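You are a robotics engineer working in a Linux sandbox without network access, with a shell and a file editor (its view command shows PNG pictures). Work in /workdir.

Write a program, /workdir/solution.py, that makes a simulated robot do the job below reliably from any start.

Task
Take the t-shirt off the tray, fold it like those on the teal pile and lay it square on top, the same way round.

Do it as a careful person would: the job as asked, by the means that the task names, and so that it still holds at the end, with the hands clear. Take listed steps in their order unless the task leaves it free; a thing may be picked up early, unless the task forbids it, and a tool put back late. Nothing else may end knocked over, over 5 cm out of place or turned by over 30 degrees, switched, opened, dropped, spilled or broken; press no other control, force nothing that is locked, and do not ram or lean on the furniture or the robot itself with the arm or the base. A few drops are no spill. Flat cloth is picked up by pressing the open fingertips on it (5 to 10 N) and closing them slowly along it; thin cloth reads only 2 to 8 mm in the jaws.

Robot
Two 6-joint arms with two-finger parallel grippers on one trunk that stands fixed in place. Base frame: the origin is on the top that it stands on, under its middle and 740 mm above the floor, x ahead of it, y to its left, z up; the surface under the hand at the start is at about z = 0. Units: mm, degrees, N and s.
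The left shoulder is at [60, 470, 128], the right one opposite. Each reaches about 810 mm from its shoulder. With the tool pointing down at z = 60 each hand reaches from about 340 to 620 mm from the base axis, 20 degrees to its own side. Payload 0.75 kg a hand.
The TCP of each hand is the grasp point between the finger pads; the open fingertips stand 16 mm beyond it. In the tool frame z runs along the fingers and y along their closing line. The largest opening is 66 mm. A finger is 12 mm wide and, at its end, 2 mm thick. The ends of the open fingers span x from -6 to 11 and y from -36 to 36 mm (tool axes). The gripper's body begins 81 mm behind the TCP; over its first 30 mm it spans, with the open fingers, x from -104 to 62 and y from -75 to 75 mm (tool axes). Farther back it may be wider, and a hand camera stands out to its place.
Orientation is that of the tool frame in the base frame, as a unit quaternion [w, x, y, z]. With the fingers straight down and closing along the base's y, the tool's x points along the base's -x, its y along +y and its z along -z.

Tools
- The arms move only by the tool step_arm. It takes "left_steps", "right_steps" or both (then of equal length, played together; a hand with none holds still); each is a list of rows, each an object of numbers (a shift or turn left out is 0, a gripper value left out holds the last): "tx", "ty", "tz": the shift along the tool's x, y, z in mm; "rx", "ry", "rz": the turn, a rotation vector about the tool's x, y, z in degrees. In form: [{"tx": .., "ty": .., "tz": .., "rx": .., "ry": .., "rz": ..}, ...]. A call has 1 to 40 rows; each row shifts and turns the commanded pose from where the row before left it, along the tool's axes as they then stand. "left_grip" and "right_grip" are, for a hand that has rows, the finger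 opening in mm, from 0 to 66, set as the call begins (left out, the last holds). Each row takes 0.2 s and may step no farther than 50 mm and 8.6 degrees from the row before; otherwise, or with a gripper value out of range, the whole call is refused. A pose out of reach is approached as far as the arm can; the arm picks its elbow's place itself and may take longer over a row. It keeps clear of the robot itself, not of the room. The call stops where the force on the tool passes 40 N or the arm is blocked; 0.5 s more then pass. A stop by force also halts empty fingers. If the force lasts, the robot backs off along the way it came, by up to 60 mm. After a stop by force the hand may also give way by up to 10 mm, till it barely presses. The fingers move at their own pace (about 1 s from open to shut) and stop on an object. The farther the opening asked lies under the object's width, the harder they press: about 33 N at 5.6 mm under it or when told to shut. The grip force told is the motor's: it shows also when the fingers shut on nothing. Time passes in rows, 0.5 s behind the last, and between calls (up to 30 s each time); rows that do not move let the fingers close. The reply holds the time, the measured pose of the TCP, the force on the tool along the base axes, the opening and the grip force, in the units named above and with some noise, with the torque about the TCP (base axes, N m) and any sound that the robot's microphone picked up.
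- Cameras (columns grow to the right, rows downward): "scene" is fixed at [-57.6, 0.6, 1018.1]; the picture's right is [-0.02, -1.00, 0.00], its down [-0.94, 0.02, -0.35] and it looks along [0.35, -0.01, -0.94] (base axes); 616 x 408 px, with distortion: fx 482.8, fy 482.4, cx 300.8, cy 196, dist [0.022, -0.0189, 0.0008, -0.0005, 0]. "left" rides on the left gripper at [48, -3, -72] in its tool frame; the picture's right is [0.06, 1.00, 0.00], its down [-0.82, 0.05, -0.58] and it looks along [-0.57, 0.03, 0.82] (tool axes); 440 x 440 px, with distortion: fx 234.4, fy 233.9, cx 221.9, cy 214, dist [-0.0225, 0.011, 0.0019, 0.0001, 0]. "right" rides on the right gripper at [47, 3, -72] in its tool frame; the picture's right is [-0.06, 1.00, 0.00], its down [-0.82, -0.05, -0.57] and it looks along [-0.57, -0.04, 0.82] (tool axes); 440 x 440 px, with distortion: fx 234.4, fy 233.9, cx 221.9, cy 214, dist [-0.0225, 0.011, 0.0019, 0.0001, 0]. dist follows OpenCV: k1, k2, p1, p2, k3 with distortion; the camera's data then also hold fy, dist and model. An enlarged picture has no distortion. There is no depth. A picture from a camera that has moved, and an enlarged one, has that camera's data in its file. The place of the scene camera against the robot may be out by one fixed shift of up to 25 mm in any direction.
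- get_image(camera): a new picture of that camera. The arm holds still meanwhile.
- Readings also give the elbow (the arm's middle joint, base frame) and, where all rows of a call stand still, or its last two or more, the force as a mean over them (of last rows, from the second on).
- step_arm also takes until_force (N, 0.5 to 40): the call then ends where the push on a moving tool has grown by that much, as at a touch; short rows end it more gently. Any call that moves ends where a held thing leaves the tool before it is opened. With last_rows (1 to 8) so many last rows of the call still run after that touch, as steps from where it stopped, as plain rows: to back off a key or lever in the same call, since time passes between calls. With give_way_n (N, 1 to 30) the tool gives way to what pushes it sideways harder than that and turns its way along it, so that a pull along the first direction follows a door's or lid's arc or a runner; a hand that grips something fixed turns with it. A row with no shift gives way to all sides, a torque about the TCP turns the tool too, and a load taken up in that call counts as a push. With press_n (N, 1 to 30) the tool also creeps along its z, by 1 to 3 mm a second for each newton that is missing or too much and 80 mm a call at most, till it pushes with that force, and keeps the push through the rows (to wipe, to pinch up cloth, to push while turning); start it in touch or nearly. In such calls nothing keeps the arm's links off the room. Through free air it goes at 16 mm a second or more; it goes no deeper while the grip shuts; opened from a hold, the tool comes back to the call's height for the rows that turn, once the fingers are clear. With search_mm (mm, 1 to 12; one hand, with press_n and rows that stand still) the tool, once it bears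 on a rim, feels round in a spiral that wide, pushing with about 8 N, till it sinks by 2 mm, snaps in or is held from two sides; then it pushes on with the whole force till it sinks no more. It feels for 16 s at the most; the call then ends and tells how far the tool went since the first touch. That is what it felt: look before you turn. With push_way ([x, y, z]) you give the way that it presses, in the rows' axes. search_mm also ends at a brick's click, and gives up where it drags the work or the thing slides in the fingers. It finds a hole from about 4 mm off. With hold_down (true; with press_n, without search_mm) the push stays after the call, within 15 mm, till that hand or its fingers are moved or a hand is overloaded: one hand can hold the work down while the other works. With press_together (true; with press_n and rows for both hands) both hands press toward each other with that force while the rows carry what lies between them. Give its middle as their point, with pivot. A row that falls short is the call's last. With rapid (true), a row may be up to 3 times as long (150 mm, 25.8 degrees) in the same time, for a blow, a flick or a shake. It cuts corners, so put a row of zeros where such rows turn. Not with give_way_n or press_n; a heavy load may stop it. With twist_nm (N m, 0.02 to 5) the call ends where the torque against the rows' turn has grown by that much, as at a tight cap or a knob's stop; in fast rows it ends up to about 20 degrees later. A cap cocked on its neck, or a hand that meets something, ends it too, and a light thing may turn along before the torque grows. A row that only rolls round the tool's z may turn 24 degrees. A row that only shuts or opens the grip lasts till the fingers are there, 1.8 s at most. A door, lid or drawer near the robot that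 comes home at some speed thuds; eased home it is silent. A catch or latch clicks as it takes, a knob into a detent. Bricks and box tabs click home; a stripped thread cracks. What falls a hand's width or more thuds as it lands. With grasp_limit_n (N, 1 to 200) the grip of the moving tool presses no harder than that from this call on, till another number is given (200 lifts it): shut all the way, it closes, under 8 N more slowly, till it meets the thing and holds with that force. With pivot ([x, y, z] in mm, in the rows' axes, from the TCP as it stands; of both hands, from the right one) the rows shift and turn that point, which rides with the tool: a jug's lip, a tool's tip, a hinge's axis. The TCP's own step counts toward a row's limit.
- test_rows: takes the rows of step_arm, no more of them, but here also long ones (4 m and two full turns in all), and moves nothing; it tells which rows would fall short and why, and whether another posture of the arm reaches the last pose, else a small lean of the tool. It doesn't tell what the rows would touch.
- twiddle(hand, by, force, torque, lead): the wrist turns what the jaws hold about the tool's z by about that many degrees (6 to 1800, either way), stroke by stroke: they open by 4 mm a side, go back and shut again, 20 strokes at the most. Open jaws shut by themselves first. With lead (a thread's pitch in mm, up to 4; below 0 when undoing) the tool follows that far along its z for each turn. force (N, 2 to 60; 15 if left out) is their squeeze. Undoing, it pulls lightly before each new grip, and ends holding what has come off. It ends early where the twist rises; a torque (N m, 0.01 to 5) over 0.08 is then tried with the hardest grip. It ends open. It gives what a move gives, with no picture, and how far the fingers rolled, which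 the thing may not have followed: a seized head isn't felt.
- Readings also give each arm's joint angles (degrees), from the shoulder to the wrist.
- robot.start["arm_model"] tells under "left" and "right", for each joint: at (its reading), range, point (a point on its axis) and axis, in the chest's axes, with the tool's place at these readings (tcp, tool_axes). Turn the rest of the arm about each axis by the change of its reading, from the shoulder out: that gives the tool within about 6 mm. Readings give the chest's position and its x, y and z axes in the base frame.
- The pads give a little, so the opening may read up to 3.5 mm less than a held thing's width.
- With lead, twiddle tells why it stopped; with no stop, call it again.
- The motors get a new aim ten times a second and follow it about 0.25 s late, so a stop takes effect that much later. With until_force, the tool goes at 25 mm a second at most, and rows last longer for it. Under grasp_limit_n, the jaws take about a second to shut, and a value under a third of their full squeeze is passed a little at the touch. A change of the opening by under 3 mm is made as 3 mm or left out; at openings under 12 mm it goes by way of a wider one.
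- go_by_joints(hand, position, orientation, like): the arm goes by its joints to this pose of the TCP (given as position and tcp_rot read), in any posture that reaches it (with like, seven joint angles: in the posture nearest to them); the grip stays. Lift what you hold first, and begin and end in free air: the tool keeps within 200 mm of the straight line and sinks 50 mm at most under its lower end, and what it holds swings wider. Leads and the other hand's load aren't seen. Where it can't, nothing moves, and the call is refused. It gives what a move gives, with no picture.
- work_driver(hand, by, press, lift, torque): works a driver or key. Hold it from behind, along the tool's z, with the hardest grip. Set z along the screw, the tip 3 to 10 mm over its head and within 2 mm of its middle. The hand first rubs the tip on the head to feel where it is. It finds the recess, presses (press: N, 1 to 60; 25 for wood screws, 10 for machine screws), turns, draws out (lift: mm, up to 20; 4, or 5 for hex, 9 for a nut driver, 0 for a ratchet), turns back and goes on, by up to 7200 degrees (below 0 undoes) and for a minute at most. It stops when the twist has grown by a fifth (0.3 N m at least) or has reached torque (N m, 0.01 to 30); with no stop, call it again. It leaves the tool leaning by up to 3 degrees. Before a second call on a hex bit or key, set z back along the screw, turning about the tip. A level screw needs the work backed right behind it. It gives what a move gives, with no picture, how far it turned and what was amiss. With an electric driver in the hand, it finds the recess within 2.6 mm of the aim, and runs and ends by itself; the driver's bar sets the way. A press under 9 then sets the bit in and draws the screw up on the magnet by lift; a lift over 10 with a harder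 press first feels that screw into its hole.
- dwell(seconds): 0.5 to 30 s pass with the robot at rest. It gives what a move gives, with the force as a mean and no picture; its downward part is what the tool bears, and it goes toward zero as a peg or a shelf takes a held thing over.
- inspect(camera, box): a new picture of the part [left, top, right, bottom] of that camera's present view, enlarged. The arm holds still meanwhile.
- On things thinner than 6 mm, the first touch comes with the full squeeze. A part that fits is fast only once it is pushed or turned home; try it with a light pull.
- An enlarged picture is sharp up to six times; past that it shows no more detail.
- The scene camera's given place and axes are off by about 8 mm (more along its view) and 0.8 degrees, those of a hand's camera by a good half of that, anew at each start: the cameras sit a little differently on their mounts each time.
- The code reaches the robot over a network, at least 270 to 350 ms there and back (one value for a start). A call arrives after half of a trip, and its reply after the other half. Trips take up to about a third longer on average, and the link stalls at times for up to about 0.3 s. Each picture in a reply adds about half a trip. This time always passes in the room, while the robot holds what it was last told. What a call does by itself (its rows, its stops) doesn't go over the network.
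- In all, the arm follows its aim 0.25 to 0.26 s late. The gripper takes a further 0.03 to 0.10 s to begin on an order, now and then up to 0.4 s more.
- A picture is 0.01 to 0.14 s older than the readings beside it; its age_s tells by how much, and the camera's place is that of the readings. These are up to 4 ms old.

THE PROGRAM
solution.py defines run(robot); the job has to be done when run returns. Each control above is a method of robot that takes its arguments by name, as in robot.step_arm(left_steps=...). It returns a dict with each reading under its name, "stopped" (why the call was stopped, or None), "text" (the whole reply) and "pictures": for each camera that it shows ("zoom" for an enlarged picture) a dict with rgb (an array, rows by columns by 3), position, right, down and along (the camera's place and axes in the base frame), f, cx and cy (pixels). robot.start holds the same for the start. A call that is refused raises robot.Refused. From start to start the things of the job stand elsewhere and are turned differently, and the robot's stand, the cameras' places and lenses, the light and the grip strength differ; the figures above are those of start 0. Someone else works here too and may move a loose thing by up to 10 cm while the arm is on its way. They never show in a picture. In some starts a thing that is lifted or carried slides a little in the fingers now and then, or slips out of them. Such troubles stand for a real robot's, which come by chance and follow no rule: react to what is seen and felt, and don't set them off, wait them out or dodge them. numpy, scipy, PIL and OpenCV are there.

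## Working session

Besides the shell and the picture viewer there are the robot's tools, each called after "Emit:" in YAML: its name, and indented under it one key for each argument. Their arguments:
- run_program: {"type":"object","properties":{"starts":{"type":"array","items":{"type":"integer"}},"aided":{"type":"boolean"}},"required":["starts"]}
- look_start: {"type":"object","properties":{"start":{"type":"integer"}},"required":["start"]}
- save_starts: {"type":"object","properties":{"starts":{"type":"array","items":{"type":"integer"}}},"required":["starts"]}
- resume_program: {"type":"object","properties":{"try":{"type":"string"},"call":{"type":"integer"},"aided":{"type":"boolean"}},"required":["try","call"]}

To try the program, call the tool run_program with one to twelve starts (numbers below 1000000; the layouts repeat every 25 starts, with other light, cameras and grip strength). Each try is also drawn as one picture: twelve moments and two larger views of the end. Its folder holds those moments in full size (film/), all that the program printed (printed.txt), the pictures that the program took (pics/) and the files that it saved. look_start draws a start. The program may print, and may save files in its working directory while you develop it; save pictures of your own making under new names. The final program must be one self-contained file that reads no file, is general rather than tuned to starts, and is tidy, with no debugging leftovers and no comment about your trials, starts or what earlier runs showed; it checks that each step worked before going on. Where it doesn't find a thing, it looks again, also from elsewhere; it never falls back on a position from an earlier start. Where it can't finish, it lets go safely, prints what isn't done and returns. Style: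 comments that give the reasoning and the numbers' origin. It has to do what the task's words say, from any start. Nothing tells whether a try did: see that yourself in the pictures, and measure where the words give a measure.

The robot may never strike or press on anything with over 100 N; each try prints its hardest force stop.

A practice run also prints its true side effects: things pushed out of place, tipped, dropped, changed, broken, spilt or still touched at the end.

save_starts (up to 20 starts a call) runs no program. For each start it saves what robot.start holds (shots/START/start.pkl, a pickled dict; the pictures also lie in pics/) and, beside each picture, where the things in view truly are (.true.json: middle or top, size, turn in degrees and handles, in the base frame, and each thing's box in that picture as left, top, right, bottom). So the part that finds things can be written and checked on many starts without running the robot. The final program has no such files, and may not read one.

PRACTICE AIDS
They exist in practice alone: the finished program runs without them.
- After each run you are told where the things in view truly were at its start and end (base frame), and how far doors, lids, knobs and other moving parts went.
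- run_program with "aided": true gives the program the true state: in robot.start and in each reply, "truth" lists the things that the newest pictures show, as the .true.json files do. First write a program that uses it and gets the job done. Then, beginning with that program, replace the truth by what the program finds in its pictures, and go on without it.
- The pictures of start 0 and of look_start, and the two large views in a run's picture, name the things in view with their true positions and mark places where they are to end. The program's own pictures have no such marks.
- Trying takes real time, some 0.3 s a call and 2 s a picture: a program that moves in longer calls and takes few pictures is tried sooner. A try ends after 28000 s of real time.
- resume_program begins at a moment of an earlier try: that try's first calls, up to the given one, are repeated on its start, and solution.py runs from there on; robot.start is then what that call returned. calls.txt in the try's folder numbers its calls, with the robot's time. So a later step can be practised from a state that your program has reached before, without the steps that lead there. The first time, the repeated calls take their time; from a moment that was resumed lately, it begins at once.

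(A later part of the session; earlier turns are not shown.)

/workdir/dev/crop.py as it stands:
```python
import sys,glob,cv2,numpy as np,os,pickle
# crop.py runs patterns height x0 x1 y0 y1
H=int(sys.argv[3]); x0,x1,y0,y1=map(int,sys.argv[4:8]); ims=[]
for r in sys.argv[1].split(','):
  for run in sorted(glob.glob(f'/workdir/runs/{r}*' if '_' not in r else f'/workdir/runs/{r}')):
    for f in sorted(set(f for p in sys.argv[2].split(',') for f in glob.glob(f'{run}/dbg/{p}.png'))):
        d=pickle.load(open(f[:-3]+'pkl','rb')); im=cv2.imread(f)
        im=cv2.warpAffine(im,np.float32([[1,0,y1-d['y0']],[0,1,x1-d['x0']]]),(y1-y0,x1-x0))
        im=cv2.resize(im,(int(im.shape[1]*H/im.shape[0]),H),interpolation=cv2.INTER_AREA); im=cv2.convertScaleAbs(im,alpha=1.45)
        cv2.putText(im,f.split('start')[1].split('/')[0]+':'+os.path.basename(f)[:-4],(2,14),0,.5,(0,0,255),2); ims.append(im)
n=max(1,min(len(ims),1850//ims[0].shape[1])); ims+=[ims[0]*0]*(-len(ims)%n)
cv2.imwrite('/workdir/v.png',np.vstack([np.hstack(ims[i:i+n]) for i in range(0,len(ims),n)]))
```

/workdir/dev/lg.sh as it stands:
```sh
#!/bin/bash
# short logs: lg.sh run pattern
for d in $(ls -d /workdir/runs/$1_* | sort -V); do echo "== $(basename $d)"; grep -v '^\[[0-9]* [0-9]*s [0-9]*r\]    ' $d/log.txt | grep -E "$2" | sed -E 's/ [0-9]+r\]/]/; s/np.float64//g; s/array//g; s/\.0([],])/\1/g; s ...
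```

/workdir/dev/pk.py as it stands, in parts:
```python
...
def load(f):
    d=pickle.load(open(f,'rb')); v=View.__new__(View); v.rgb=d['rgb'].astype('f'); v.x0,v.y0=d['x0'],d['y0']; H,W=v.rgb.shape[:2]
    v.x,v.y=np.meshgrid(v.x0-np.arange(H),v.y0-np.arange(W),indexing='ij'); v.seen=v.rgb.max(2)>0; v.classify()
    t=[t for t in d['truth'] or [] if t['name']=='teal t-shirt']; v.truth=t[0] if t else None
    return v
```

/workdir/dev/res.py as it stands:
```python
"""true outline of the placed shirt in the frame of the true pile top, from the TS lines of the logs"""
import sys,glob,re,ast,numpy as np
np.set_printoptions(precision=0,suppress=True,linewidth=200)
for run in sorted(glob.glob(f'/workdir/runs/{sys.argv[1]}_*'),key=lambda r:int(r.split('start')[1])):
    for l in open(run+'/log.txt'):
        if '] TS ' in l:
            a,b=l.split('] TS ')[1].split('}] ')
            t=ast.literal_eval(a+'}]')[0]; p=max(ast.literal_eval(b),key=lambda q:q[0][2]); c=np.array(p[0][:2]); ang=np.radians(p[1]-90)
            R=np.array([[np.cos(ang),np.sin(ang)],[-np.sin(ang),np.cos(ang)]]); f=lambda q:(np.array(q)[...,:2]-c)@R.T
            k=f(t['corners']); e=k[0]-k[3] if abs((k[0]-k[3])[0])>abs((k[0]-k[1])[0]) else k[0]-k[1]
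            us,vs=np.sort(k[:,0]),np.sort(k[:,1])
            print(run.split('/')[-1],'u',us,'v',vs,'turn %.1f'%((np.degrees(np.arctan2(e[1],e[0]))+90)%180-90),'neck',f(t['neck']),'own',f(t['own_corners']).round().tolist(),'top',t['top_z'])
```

```bash
cd /workdir; dev/lg.sh 032 'ROUND|TROUBLE|strip|packet|judge|GOOD|Error|laid|flatten' 190; python3 dev/res.py 032
```

```text
== 032_start124
[49 102s] ROUND 0
[51 102s] flatten [] 37492 print 326
[72 175s] flatten ['sleeves'] 128585 print 0
[82 210s] flatten ['sleeves', 'hem'] 167272 print 0
[82 210s] laid [556.1 -71.3] 177.1 [477.6 477.1 467.9] 345 236 0
[110 270s] strip [[-103, 99], [-106, 96], [-108, 97], [-107, 87], [-100, 82]] [202.3 201.7 204.4 194.4 182. ]
[119 296s] packet [440.8 -61.4] -3.3 [258.8 207.8] fill 0.8 fold [242. 244. 235.] edges [[-101, 96], [-106, 98], [-108, 97]]
[131 329s] TROUBLE fetch_pile stopped in row 29 (left hand): the force on the tool passed its limit at 40 N (the readings are from after the stop); the commanded pose is now the measured one
[145 362s] TROUBLE fetch_pile stopped in row 5 (left hand): the force on the tool passed its limit at 40 N (the readings are from after the stop); the commanded pose is now the measured one
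[159 396s] TROUBLE fetch_pile stopped in row 5 (left hand): the force on the tool passed its limit at 40 N (the readings are from after the stop); the commanded pose is now the measured one
[159 396s] TROUBLE fold_and_stack stopped in row 5 (left hand): the force on the tool passed its limit at 40 N (the readings are from after the stop); the commanded pose is now the measured 
== 032_start125
[50 107s] ROUND 0
[52 107s] flatten [] 46442 print 401
[80 208s] flatten ['sleeves'] 134703 print 0
[91 239s] flatten ['sleeves', 'hem'] 169164 print 0
[91 239s] laid [562.4 -41.6] -178.5 [487.2 485.5 476.1] 351 227 5
[111 299s] strip [[-95, 104], [-92, 98], [-86, 97], [-66, 92], [-39, 86]] [199.5 189.5 182.7 158.2 124.8]
[120 330s] packet [432. -48.] 0.0 [236. 198.] fill 0.9 fold [247. 246. 234.] edges [[-93, 103], [-92, 101], [-91, 98]]
[147 403s] judge collar [-83.5 -20.7] slant 7.4 spacing 54.4 [-115. -123.5] [147. 106.5]
[147 403s] TROUBLE fold_and_stack the shirt does not lie square on the pile
== 032_start126
[50 100s] ROUND 0
[52 100s] flatten [] 41325 print 413
[73 173s] flatten ['sleeves'] 126923 print 0
[83 206s] flatten ['sleeves', 'hem'] 161092 print 0
[83 206s] laid [557.3 -41.5] -178.0 [472.8 476.8 479.5] 339 215 8
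[109 265s] strip [[-99, 109], [-104, 100], [-107, 99], [-105, 92], [-97, 77]] [207.7 204.5 205.7 197.6 174.2]
[119 296s] packet [435.1 -46.6] -0.4 [246.8 210.2] fill 0.8 fold [242. 245. 240.] edges [[-95, 108], [-102, 104], [-107, 101]]
[147 375s] judge collar [-112.6 22.8] slant -3.4 spacing 54.9 [-115.9 -122.5] [127.1 112.9]
[147 375s] TROUBLE fold_and_stack the shirt does not lie square on the pile
[149 378s] ROUND 1
[173 444s] flatten [] 52776 print 1583
[195 508s] flatten ['sleeves'] 138634 print 0
[207 542s] flatten ['sleeves', 'hem'] 159882 print 0
[207 542s] laid [553.8 -47.5] -179.4 [462.4 467.9 473.4] 343 214 1
[233 605s] strip [[-97, 106], [-99, 96], [-102, 92], [-101, 81], [-94, 78]] [203.2 195.2 194.2 182.2 172. ]
[243 636s] packet [429.6 -50.3] -1.4 [242.8 202.7] fill 0.8 fold [242. 245. 241.] edges [[-95, 104], [-99, 99], [-103, 91]]
[271 713s] judge collar [-96.8 13. ] slant -2.0 spacing 56.6 [-113.4 -105.5] [129.9 99.3]
[271 713s] GOOD
== 032_start127
[49 101s] ROUND 0
[51 101s] flatten [] 41587 print 402
[72 171s] flatten ['sleeves'] 132514 print 0
[82 205s] flatten ['sleeves', 'hem'] 168419 print 0
[82 205s] laid [562.9 -58.1] 179.0 [473.4 484.2 483.4] 350 215 0
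[105 264s] strip [[-103, 103], [-102, 99], [-99, 99], [-91, 94], [-67, 82]] [206.1 200.3 198.2 185.1 149.3]
[114 290s] packet [449.2 -54.7] -0.8 [246.1 205.7] fill 0.9 fold [232. 236. 236.] edges [[-103, 101], [-103, 98], [-102, 102]]
[126 323s] TROUBLE fetch_pile stopped in row 25 (left hand): the force on the tool passed its limit at 40 N (the readings are from after the stop); the commanded pose is now the measured one
[155 397s] judge collar [-85.5 14.4] slant -3.7 spacing 55.6 [-118.6 -104.7] [128.5 125. ]
[155 397s] TROUBLE fold_and_stack the shirt does not lie square on the pile
== 032_start128
[49 102s] ROUND 0
[51 102s] flatten [] 43889 print 1418
[72 171s] flatten ['sleeves'] 132637 print 0
[82 200s] flatten ['sleeves', 'hem'] 172511 print 0
[82 200s] laid [566.6 -57.8] 179.0 [478. 482.8 485.4] 352 236 2
[106 263s] strip [[-96, 108], [-101, 100], [-104, 97], [-107, 85], [-102, 79]] [204. 201. 200.1 192. 181.3]
[115 296s] packet [446.9 -56. ] -1.1 [240.4 209.8] fill 0.9 fold [238. 240. 238.] edges [[-99, 99], [-104, 99], [-104, 105]]
[142 371s] judge collar [-79.3 13. ] slant -3.8 spacing 55.9 [-136.8 -124. ] [136.2 137.2]
[142 371s] TROUBLE fold_and_stack the shirt does not lie square on the pile
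[144 375s] ROUND 1
[168 433s] flatten [] 49343 print 2025
[190 504s] flatten ['sleeves'] 128087 print 0
[200 534s] flatten ['sleeves', 'hem'] 168062 print 0
[200 534s] laid [561.3 -59.4] 179.6 [480.3 476.3 478.4] 353 217 10
[225 594s] strip [[-89, 117], [-96, 106], [-101, 96], [-100, 88], [-96, 78]] [206. 202. 197. 187.9 174.1]
[234 622s] packet [435.4 -66.3] -3.3 [237.8 210.9] fill 0.8 fold [236. 244. 245.] edges [[-90, 110], [-98, 107], [-100, 109]]
[261 693s] judge collar [-87.6 23.6] slant -3.8 spacing 54.8 [-118.2 -105.3] [131.6 120.8]
[261 693s] TROUBLE fold_and_stack the shirt does not lie square on the pile
== 032_start129
[49 101s] ROUND 0
[51 101s] flatten [] 48508 print 323
[72 173s] flatten ['sleeves'] 123439 print 0
[82 204s] flatten ['sleeves', 'hem'] 162965 print 0
[82 204s] laid [557.1 -49.9] -179.4 [472.7 475.2 480.7] 341 218 1
[101 256s] strip [[-98, 107], [-103, 99], [-109, 90], [-109, 83], [-104, 74]] [205.1 201.2 199.2 192.2 178. ]
[110 285s] packet [427.3 -48.4] -1.2 [236.9 211.3] fill 0.9 fold [245. 248. 249.] edges [[-96, 102], [-103, 100], [-110, 98]]
[136 357s] judge collar [-101.7 -8.5] slant 4.1 spacing 57.0 [-115.7 -137.1] [131.8 120.2]
[136 357s] TROUBLE fold_and_stack the shirt does not lie square on the pile
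[138 360s] ROUND 1
[162 420s] flatten [] 54846 print 1741
[183 491s] flatten ['sleeves'] 133390 print 1920
[203 554s] flatten ['sleeves', 'hem'] 139277 print 0
[203 554s] laid [514.6 -99.4] 176.7 [433.9 425.7 449. ] 296 180 11
[226 634s] flatten ['sleeves', 'hem', 'hem'] 150952 print 4076
[249 706s] flatten ['sleeves', 'hem', 'hem', 'hem'] 160574 print 0
[249 706s] laid [530.4 6.1] -171.0 [441.2 467.3 482.5] 306 188 11
[270 778s] flatten ['sleeves', 'hem', 'hem', 'hem', 'sleeves'] 140878 print 0
[279 812s] TROUBLE fold_and_stack the shirt would not lie flat
== 032_start130
[50 107s] ROUND 0
[52 107s] flatten [] 46168 print 220
[73 185s] flatten ['sleeves'] 129925 print 0
[84 220s] flatten ['sleeves', 'hem'] 167685 print 0
[84 220s] laid [561.1 -54.4] -179.9 [485.8 480.1 478.4] 348 222 0
[108 284s] strip [[-93, 120], [-98, 113], [-102, 97], [-102, 87], [-97, 83]] [213. 211. 199. 189. 180.]
[117 319s] packet [437.6 -68.4] -8.4 [247.9 224.2] fill 0.8 fold [236. 245. 242.] edges [[-89, 101], [-98, 125], [-104, 105]]
[144 393s] judge collar [-89.4 35.4] slant -9.8 spacing 56.4 [-117.8 -106.5] [133.9 119.5]
[144 393s] TROUBLE fold_and_stack the shirt does not lie square on the pile
== 032_start131
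[49 105s] ROUND 0
[51 105s] flatten [] 46619 print 367
[72 171s] flatten ['sleeves'] 129328 print 0
[82 206s] flatten ['sleeves', 'hem'] 163291 print 0
[82 206s] laid [559.4 -52.6] -179.6 [479.5 477.4 475.4] 343 213 3
[104 267s] strip [[-94, 121], [-93, 109], [-89, 100], [-78, 92], [-60, 83]] [215.1 202. 189.1 170. 143.1]
[113 297s] packet [423.4 -67.9] 2.4 [233. 216.4] fill 0.9 fold [253. 253. 247.] edges [[-95, 119], [-94, 117], [-91, 112]]
[141 375s] judge collar [-102.7 17.8] slant -0.3 spacing 54.8 [-116. -125.] [133. 104.]
[141 375s] TROUBLE fold_and_stack the shirt does not lie square on the pile
[143 378s] ROUND 1
[168 440s] flatten [] 33149 print 3544
[200 541s] flatten ['sleeves'] 147040 print 0
[211 575s] flatten ['sleeves', 'hem'] 164002 print 0
[211 575s] laid [556.9 -84.1] 176.0 [486.2 476.3 458.8] 343 211 2
[221 603s] flatten ['sleeves', 'hem', 'sleeves'] 151024 print 0
[232 638s] flatten ['sleeves', 'hem', 'sleeves', 'hem'] 163982 print 0
[232 638s] laid [555.8 -73.4] 177.6 [478.3 471.5 468.7] 344 222 5
[251 694s] strip [[-88, 102], [-90, 104], [-90, 108], [-92, 110], [-83, 112]] [190.4 193.5 198.3 201.8 194.7]
[260 724s] packet [425.6 -76.3] -2.0 [244.8 203.6] fill 0.9 fold [252. 252. 250.] edges [[-93, 110], [-93, 107], [-90, 109]]
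[273 758s] TROUBLE fetch_pile stopped in row 30 (left hand): the force on the tool passed its limit at 40 N (the readings are from after the stop); the commanded pose is now the measured one
[287 789s] TROUBLE fetch_pile stopped in row 4 (left hand): the force on the tool passed its limit at 55 N (the readings are from after the stop); the commanded pose is now the measured one
[316 866s] judge collar [-99.6 14.6] slant -0.8 spacing 56.3 [-117.6 -104.5] [138.8 107.2]
[316 866s] TROUBLE fold_and_stack the shirt does not lie square on the pile
== 032_start132
[50 107s] ROUND 0
[52 107s] flatten [] 38837 print 331
[76 184s] flatten ['hem'] 146500 print 0
[76 184s] laid [496.5 -59.5] -170.4 [382.9 447.6 420.4] 223 206 3
[85 210s] flatten ['hem', 'sleeves'] 143618 print 0
[96 244s] flatten ['hem', 'sleeves', 'hem'] 169567 print 0
[96 244s] laid [556.3 -46.5] -179.0 [485.7 482.5 480. ] 351 217 1
[121 313s] strip [[-98, 111], [-100, 102], [-102, 97], [-102, 90], [-100, 82]] [208.3 202.3 199.1 192.3 182.3]
[131 341s] packet [434. -48.9] -0.8 [240.5 213.4] fill 0.8 fold [238. 242. 242.] edges [[-95, 105], [-104, 105], [-100, 104]]
[159 424s] judge collar [-83.1 30.1] slant -7.6 spacing 55.4 [-115. -105.5] [130. 115.5]
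[159 424s] TROUBLE fold_and_stack the shirt does not lie square on the pile
== 032_start133
[50 105s] ROUND 0
[52 105s] flatten [] 45157 print 0
[73 178s] flatten ['sleeves'] 119817 print 0
[83 212s] flatten ['sleeves', 'hem'] 164978 print 0
[83 212s] laid [560.4 -40.2] -178.1 [482.3 483.9 486.3] 340 219 7
[108 277s] strip [[-96, 105], [-99, 101], [-98, 99], [-84, 90], [-59, 72]] [201.6 200.6 197.3 173.2 130.1]
[110 283s] TROUBLE halve an arm fell short of its way
[111 285s] TROUBLE halve an arm fell short of its way
[123 317s] packet [417. -45.5] 0.0 [240. 203.] fill 0.9 fold [253. 264. 255.] edges [[-93, 103], [-101, 102], [-102, 98]]
[150 393s] judge collar [-102.1 8. ] slant -0.2 spacing 55.8 [-117. -108.] [128. 103.]
[150 393s] GOOD
== 032_start134
[49 107s] ROUND 0
[51 107s] flatten [] 46964 print 312
[72 181s] flatten ['sleeves'] 132688 print 0
[82 215s] flatten ['sleeves', 'hem'] 167274 print 0
[82 215s] laid [558.4 -40.3] -178.7 [474.5 486.4 487. ] 345 217 1
[109 278s] strip [[-100, 100], [-101, 96], [-96, 94], [-78, 87], [-50, 77]] [200.4 197.3 190.2 165.1 127.1]
[119 310s] packet [437. -40.3] 2.4 [256.3 201.7] fill 0.8 fold [251. 248. 240.] edges [[-99, 97], [-103, 96], [-100, 97]]
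[147 390s] judge collar [-100.5 25.5] slant -7.8 spacing 56.3 [-124.5 -124.5] [129.5 109.5]
[147 390s] TROUBLE fold_and_stack the shirt does not lie square on the pile
== 032_start135
[50 112s] ROUND 0
[52 112s] flatten [] 41308 print 0
[73 185s] flatten ['sleeves'] 127694 print 1421
[93 253s] flatten ['sleeves', 'hem'] 161528 print 0
[93 253s] laid [ 523.8 -115.7] 170.2 [482.1 476. 471. ] 318 205 0
[102 282s] flatten ['sleeves', 'hem', 'sleeves'] 144366 print 0
[113 318s] flatten ['sleeves', 'hem', 'sleeves', 'hem'] 164895 print 0
[113 318s] laid [553.8 -65.4] 178.9 [476.6 482.8 482.4] 342 213 3
[143 386s] strip [[-92, 115], [-99, 110], [-100, 96], [-97, 83], [-91, 70]] [207. 208.9 196.2 180.1 161.3]
[153 419s] packet [429.7 -77.3] -5.5 [255.6 224.6] fill 0.8 fold [244. 250. 244.] edges [[-87, 91], [-98, 122], [-101, 107]]
[181 496s] judge collar [-77.9 19.5] slant -2.7 spacing 56.1 [-125. -112.1] [127.9 107.4]
[181 496s] TROUBLE fold_and_stack the shirt does not lie square on the pile
032_start125 u [-97. -62. 126. 138.] v [-124.  -84.   63.   87.] turn 11.3 neck [-93. -26.] own [[-92.0, -52.0], [-59.0, 83.0], [-43.0, 17.0], [-36.0, -77.0]] top 83.0
032_start126 u [-111.  -94.  106.  119.] v [-113. -102.  100.  106.] turn -1.7 neck [-109.   15.] own [[-104.0, -101.0], [-61.0, 76.0], [-43.0, 45.0], [-57.0, -44.0]] top 80.0
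032_start126 u [-93. -93. 120. 122.] v [-91. -90.  91.  91.] turn 0.1 neck [-89.   8.] own [[-64.0, -42.0], [-73.0, 54.0], [-19.0, 55.0], [-41.0, -76.0]] top 91.0
032_start127 u [-118. -104.  121.  122.] v [-102.  -86.   95.  112.] turn -4.3 neck [-91.  13.] own [[-108.0, -55.0], [-110.0, 109.0], [-31.0, 60.0], [-33.0, -39.0]] top 80.0
032_start128 u [-144.  -79.  108.  133.] v [-100.  -89.  101.  140.] turn -10.5 neck [-89.  19.] own [[-136.0, -85.0], [-78.0, 128.0], [-26.0, 59.0], [-52.0, 5.0]] top 71.0
032_start128 u [-85. -83. 123. 127.] v [-89. -89. 106. 116.] turn -0.1 neck [-91.  21.] own [[-63.0, -90.0], [-86.0, 107.0], [-19.0, 39.0], [-45.0, -21.0]] top 86.0
032_start129 u [-104.  -93.  117.  124.] v [-129.  -94.  102.  116.] turn 8.8 neck [-104.   -5.] own [[-98.0, -112.0], [-93.0, 89.0], [-49.0, 36.0], [-56.0, -63.0]] top 82.0
032_start130 u [-117.  -85.   99.  129.] v [-106.  -98.   98.  114.] turn -4.4 neck [-94.  30.] own [[-118.0, -91.0], [-91.0, 105.0], [-22.0, 67.0], [-27.0, -43.0]] top 76.0
032_start131 u [-105.  -72.  122.  124.] v [-125.  -84.   89.   98.] turn 11.7 neck [-94.  12.] own [[-79.0, -30.0], [-88.0, 55.0], [-44.0, 31.0], [-61.0, -62.0]] top 90.0
032_start131 u [-101.  -79.  122.  132.] v [-103.  -86.   99.  101.] turn 4.4 neck [-97.  12.] own [[-69.0, -59.0], [-76.0, 92.0], [-48.0, 51.0], [-29.0, -62.0]] top 82.0
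032_start132 u [-114.  -97.  108.  126.] v [-108.  -98.   91.   93.] turn -2.5 neck [-96.  33.] own [[-124.0, -71.0], [-103.0, 79.0], [-12.0, 26.0], [-41.0, -10.0]] top 81.0
032_start133 u [-106.  -95.  112.  114.] v [-103.  -95.   85.  103.] turn 2.3 neck [-104.    9.] own [[-107.0, -61.0], [-59.0, 66.0], [-45.0, 46.0], [-52.0, -56.0]] top 84.0
032_start134 u [-134.  -83.   98.  123.] v [-102.  -97.   93.  100.] turn -2.1 neck [-101.   18.] own [[-126.0, -88.0], [-79.0, 66.0], [-18.0, 73.0], [-83.0, -93.0]] top 86.0
032_start135 u [-135.  -86.  108.  124.] v [-103.  -95.  103.  104.] turn -1.8 neck [-90.  10.] own [[-125.0, -93.0], [-108.0, 52.0], [-15.0, 40.0], [-8.0, -5.0]] top 84.0
```

```bash
cd /workdir; python3 dev/crop.py 032 '*packet,*placed' 300 170 590 -210 370; python3 -c "
import cv2;print(cv2.imread('v.png').shape)"
```

```text
(3300, 1656, 3)
```

```bash
cd /workdir; python3 dev/crop.py 032 '*placed' 330 150 500 0 340; cp v.png v1.png; python3 dev/crop.py 032 '*packet' 280 270 600 -210 100; python3 -c "
import cv2;print(cv2.imread('v.png').shape, cv2.imread('v1.png').shape)"
```

```text
(1400, 1841, 3) (990, 1600, 3)
```

View /workdir/v1.png

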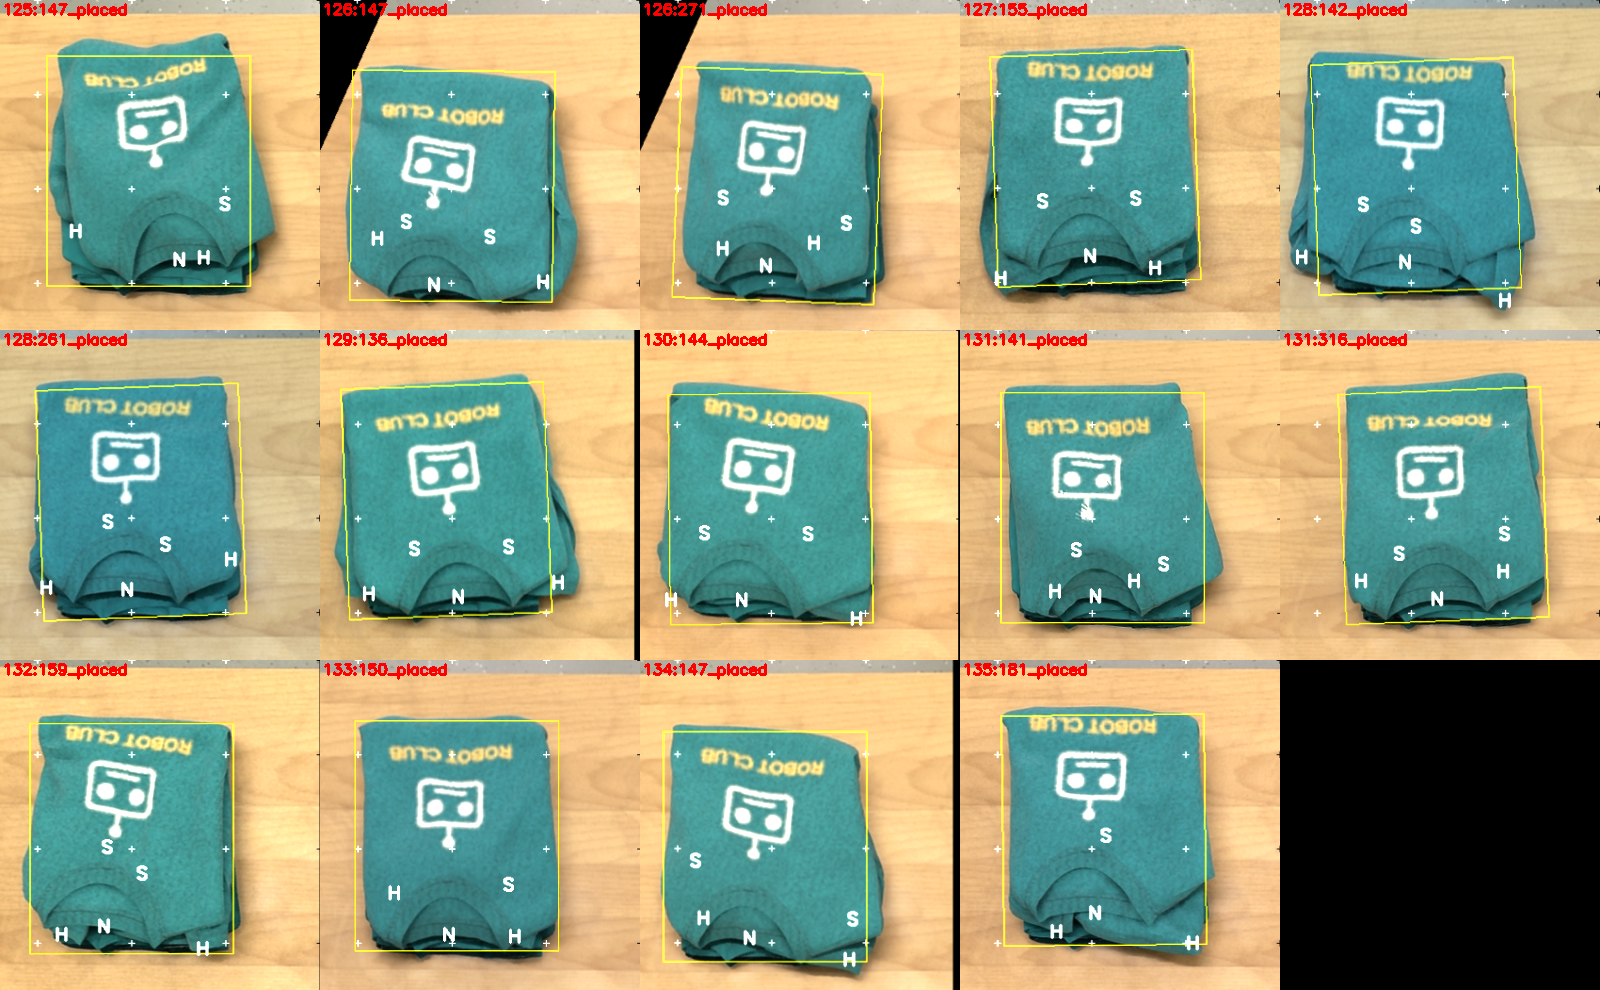

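View /workdir/v.png

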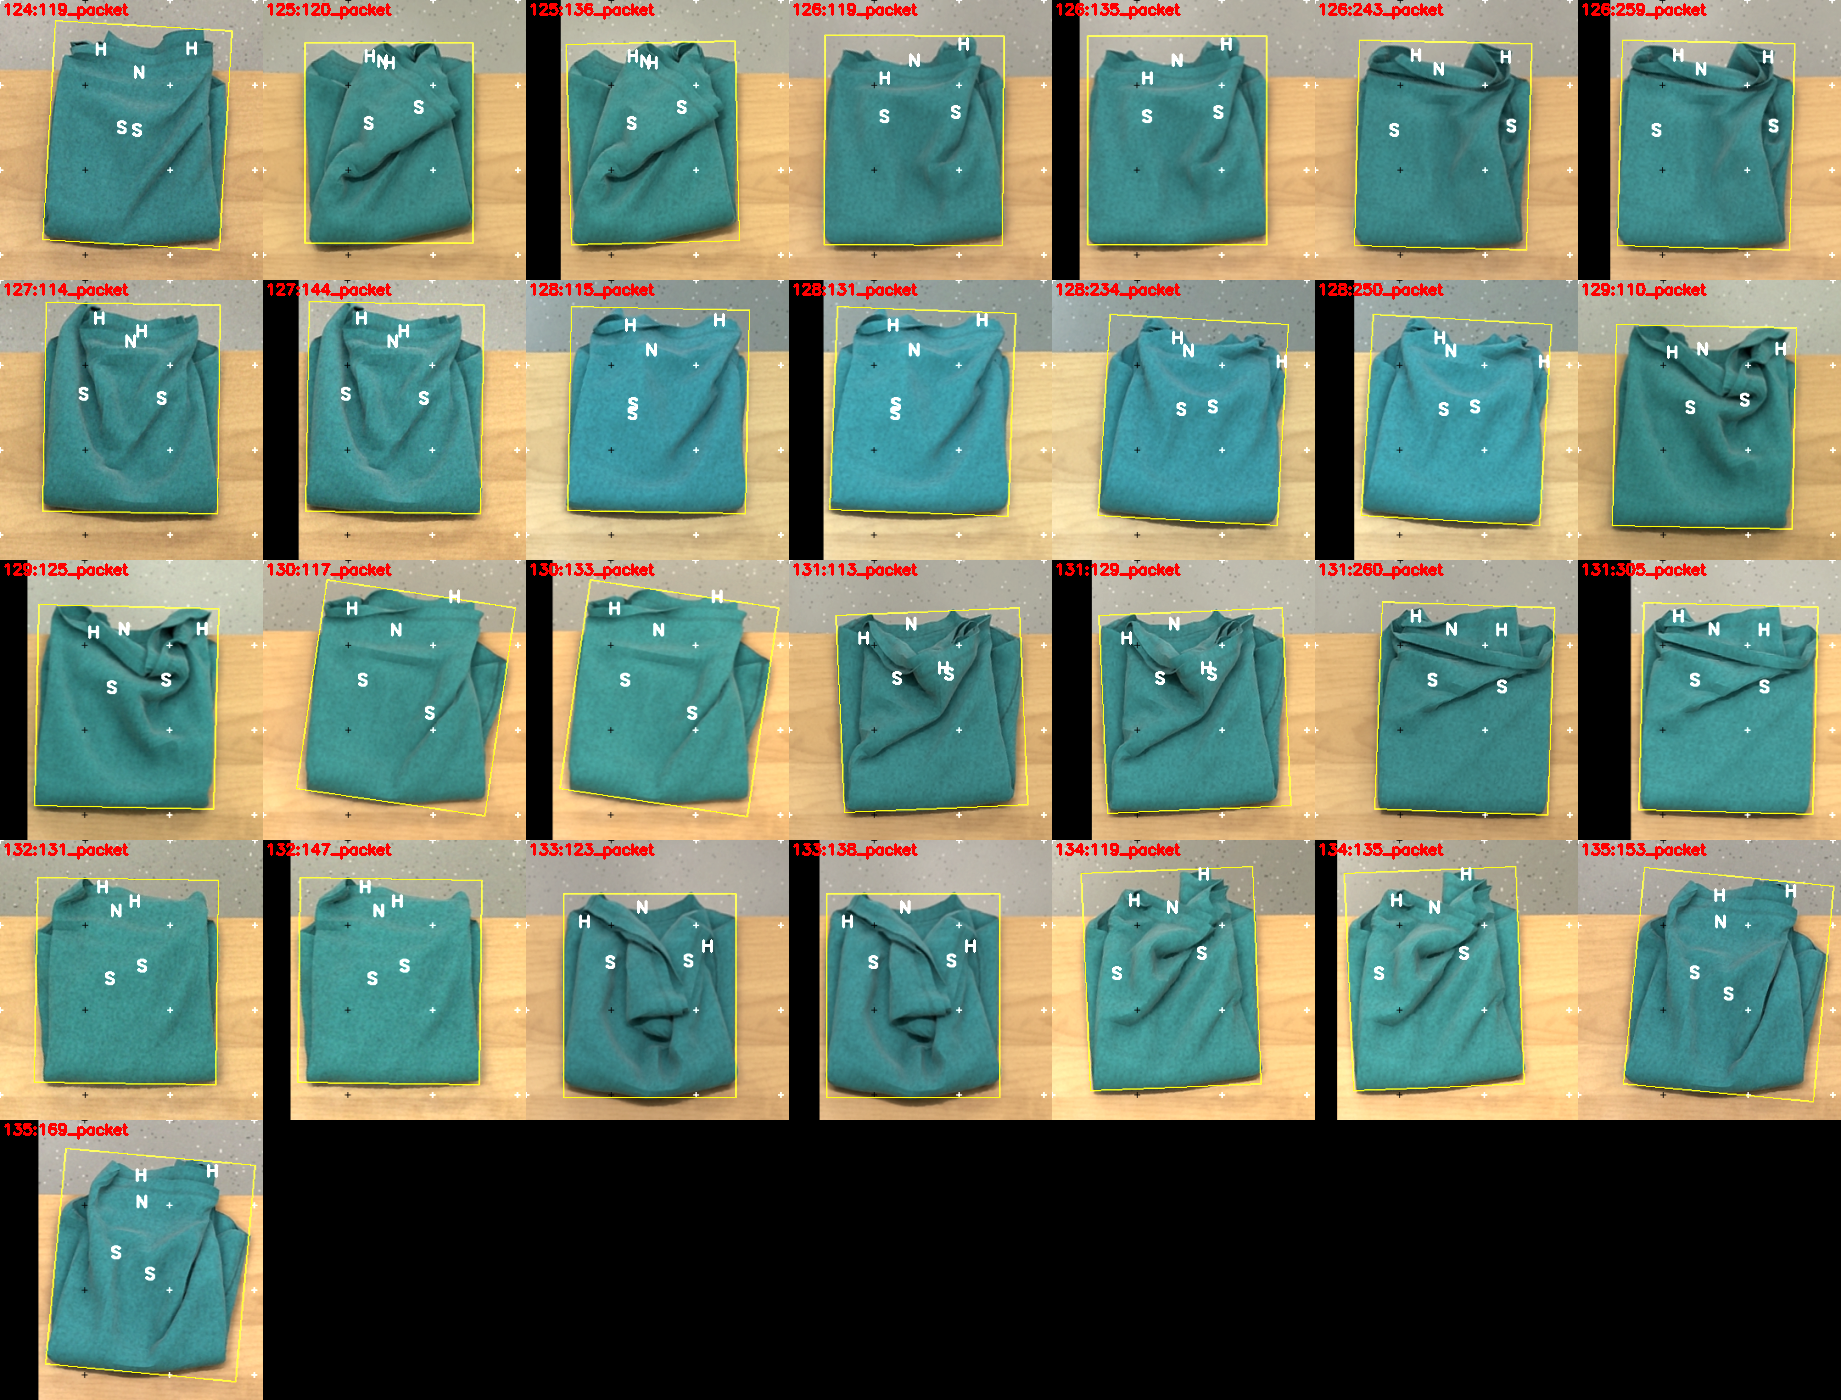

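```bash
cd /workdir; ls runs/032_start124/dbg | grep side.png | tr '\n' ' '; python3 dev/crop.py 032_start124,032_start125,032_start127,032_start128,032_start130 '0[0-9][0-9]_side,1[01]?_side' 300 40 590 -310 200; python3 -c "
import cv2;print(cv2.imread('v.png').shape)"; dev/lg.sh 032 'side|excess|hem \{' 190 | head -80
```

```text
083_side.png 088_side.png 090_side.png 092_side.png 096_side.png 101_side.png 103_side.png 105_side.png 110_side.png 111_side.png (2100, 1668, 3)
== 032_start124
[83 210s] side left {'left': ([102.9, 223.3]), 'right': ([454.2, 162.3])}
[88 226s] excess [113. 113. 113. 113. 113. 112. 111.] [10.9 6.7] [0. 0.]
[90 228s] excess [109. 109. 110. 110. 110. 110. 110.] [5.6 4.7] [17.5 6.7]
[92 229s] excess [105. 105. 105. 105. 106. 106. 107.] [0.9 2.6] [26.4 11.3]
[96 239s] side right {'right': ([116.4, 236.1]), 'left': ([452.3, 154.9])}
[101 256s] excess [103. 102. 101. 100. 99. 97. 94.] [ 10.8 -15.2] [0. 0.]
[103 257s] excess [102. 101. 101. 100. 98. 96. 94.] [ 9.8 -15.4] [17.3 0. ]
[105 259s] excess [98. 98. 98. 98. 96. 95. 93.] [ 5. -16.4] [33.1 0. ]
[111 270s] hem {'left': (472.8), 'right': (465.6)}
== 032_start125
[92 239s] side left {'left': ([ 94.6, 220.8]), 'right': ([461.3, 166.9])}
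[97 260s] excess [95. 95. 93. 91. 88. 85. 81.] [ -1.5 -29.8] [0. 0.]
[101 269s] side right {'right': ([100.5, 212. ]), 'left': ([457.3, 167.4])}
[107 290s] excess [96. 95. 95. 95. 95. 94. 93.] [ -5.5 -14.2] [0. 0.]
[112 299s] hem {'left': (464.0), 'right': (475.1)}
== 032_start126
[84 206s] side left {'left': ([ 84.6, 203.2]), 'right': ([447.1, 163.6])}
[89 221s] excess [119. 119. 120. 120. 120. 119. 120.] [16. 16.4] [0. 0.]
[91 223s] excess [114. 113. 113. 113. 113. 113. 113.] [10.7 8.4] [25. 16.4]
[93 225s] excess [107. 108. 109. 110. 110. 110. 110.] [3.6 6.4] [42.1 20. ]
[98 236s] side right {'right': ([103.6, 214.2]), 'left': ([459.3, 151.2])}
[103 255s] excess [99. 98. 97. 96. 96. 95. 94.] [ 4.1 -13.1] [0. 0.]
[105 256s] excess [98. 97. 97. 96. 96. 95. 94.] [ 2.9 -13.1] [6.6 0. ]
[110 265s] hem {'left': (463.8), 'right': (464.3)}
[208 542s] side left {'left': ([ 98., 203.]), 'right': ([438.2, 162.2])}
[214 563s] excess [113. 114. 113. 112. 112. 112. 112.] [11. 7.] [0. 0.]
[216 565s] excess [111. 111. 111. 110. 110. 110. 110.] [8.5 5. ] [17.5 7. ]
[218 567s] excess [106. 107. 108. 108. 108. 108. 108.] [3.1 4. ] [31.1 12.1]
[223 577s] side right {'right': ([102. , 200.4]), 'left': ([455.2, 156.6])}
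[229 597s] excess [93. 91. 91. 90. 89. 88. 84.] [ -7.3 -23. ] [0. 0.]
[234 605s] hem {'left': (461.1), 'right': (466.4)}
== 032_start127
[83 205s] side left {'left': ([ 98.5, 215.2]), 'right': ([448.3, 165.2])}
[88 225s] excess [100. 99. 97. 96. 95. 93. 92.] [ -0.2 -14.8] [0. 0.]
[92 233s] side right {'right': ([112. , 201.5]), 'left': ([465.4, 159.2])}
[97 252s] excess [106. 104. 105. 104. 102. 100. 98.] [11.5 -9.2] [0. 0.]
[99 254s] excess [102. 101. 103. 102. 100. 99. 97.] [ 7.1 -9.2] [18.4 0. ]
[101 256s] excess [99. 98. 99. 98. 97. 97. 96.] [ 2.6 -10.2] [29.8 0. ]
[106 264s] hem {'left': (475.8), 'right': (473.9)}
== 032_start128
[83 200s] side left {'left': ([105.8, 223.7]), 'right': ([452.9, 166. ])}
[88 220s] excess [104. 104. 104. 105. 104. 104. 104.] [0.9 0.1] [0. 0.]
[92 229s] side right {'right': ([128.1, 246.6]), 'left': ([462.3, 164.4])}
[97 249s] excess [107. 106. 104. 103. 102. 99. 97.] [ 11.6 -11. ] [0. 0.]
[99 251s] excess [104. 103. 101. 100. 99. 97. 95.] [ 8.3 -13. ] [18.6 0. ]
[101 253s] excess [100. 99. 97. 96. 95. 94. 92.] [ 3.7 -16. ] [32. 0.]
[107 263s] hem {'left': (476.2), 'right': (477.6)}
[201 534s] side left {'left': ([ 99.5, 224.5]), 'right': ([454.4, 163.3])}
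[206 551s] excess [ 98. 99. 100. 101. 102. 102. 101.] [-5.5 -2.9] [0. 0.]
[210 560s] side right {'right': ([110.4, 197.9]), 'left': ([456.4, 165.9])}
[216 580s] excess [119. 115. 111. 107. 102. 99. 96.] [ 22.4 -16.1] [0. 0.]
[218 582s] excess [113. 110. 107. 103. 99. 97. 94.] [ 15.5 -17.1] [25. 0.]
[220 584s] excess [105. 103. 101. 99. 96. 94. 91.] [ 6. -17.1] [49.8 0. ]
[226 594s] hem {'left': (473.8), 'right': (472.9)}
== 032_start129
[83 204s] side left {'left': ([104.4, 213.1]), 'right': ([446.8, 166. ])}
[88 219s] excess [105. 105. 105. 105. 106. 107. 107.] [0.8 2.6] [0. 0.]
[92 228s] side right {'right': ([105.3, 200.7]), 'left': ([462.6, 154.9])}
[97 247s] excess [95. 93. 92. 90. 88. 87. 86.] [ 0. -21.5] [0. 0.]
[102 256s] hem {'left': (467.3), 'right': (469.7)}
== 032_start130
[85 220s] side left {'left': ([101.2, 217.2]), 'right': ([459.8, 161.4])}
[90 240s] excess [102. 102. 103. 103. 103. 104. 104.] [-2.1 1.1] [0. 0.]
[94 251s] side right {'right': ([125.4, 212.7]), 'left': ([459.4, 158.6])}
[99 270s] excess [116. 111. 109. 108. 105. 102. 99.] [ 18.7 -12.1] [0. 0.]
[101 272s] excess [109. 105. 103. 102. 100. 98. 95.] [ 10.8 -14.1] [25. 0.]
[103 274s] excess [101. 99. 98. 96. 93. 91. 90.] [ 3.3 -17.1] [42.2 0. ]
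[109 284s] hem {'left': (463.9), 'right': (473.2)}
== 032_start131
[83 206s] side left {'left': ([104.2, 219. ]), 'right': ([455.4, 163.8])}
[88 226s] excess [93. 92. 92. 91. 90. 88. 88.] [ -8.1 -22.1] [0. 0.]
[92 235s] side right {'right': ([109.7, 195.8]), 'left': ([457.3, 161.3])}
[98 256s] excess [110. 107. 105. 102. 99. 97. 95.] [ 8.7 -12.9] [0. 0.]
[100 258s] excess [105. 103. 102. 99. 97. 96. 94.] [ 2.6 -12.9] [13.9 0. ]
[105 267s] hem {'left': (461.2), 'right': (463.8)}
[233 638s] side left {'left': ([ 95.5, 222.8]), 'right': ([452.6, 163.4])}
[238 658s] excess [92. 91. 92. 92. 92. 92. 94.] [-12.7 -9.1] [0. 0.]
[242 667s] side right {'right': ([ 99.5, 205.8]), 'left': ([448. , 159.7])}
[247 686s] excess [103. 102. 103. 103. 103. 104. 105.] [-11. 1.5] [0. 0.]
```

```bash
cd /workdir; cat > dev/pick.py <<'E'
# pick.py height x0 x1 y0 y1 cols run:call ...
import sys,glob,cv2,numpy as np,os,pickle
H,x0,x1,y0,y1,n=map(int,sys.argv[1:7]); ims=[]
for a in sys.argv[7:]:
    r,*cs=a.split(':')
    for c in cs:
        f=sorted(glob.glob(f'/workdir/runs/{r}/dbg/{int(c):03d}_*.png'))[0]
        d=pickle.load(open(f[:-3]+'pkl','rb')); im=cv2.imread(f)
        im=cv2.warpAffine(im,np.float32([[1,0,y1-d['y0']],[0,1,x1-d['x0']]]),(y1-y0,x1-x0))
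        im=cv2.resize(im,(int(im.shape[1]*H/im.shape[0]),H),interpolation=cv2.INTER_AREA); im=cv2.convertScaleAbs(im,alpha=1.5)
        cv2.putText(im,r.split('start')[1]+':'+os.path.basename(f)[:-4],(2,14),0,.5,(0,0,255),2); ims.append(im)
ims+=[ims[0]*0]*(-len(ims)%n)
cv2.imwrite('/workdir/v.png',np.vstack([np.hstack(ims[i:i+n]) for i in range(0,len(ims),n)]))
E
python3 dev/pick.py 400 40 590 -310 200 5 032_start124:83:92:96:105:110 032_start125:92:97:101:107:111 032_start128:83:88:92:101:106 032_start130:85:90:94:103:108
```

```text
(no output)
```

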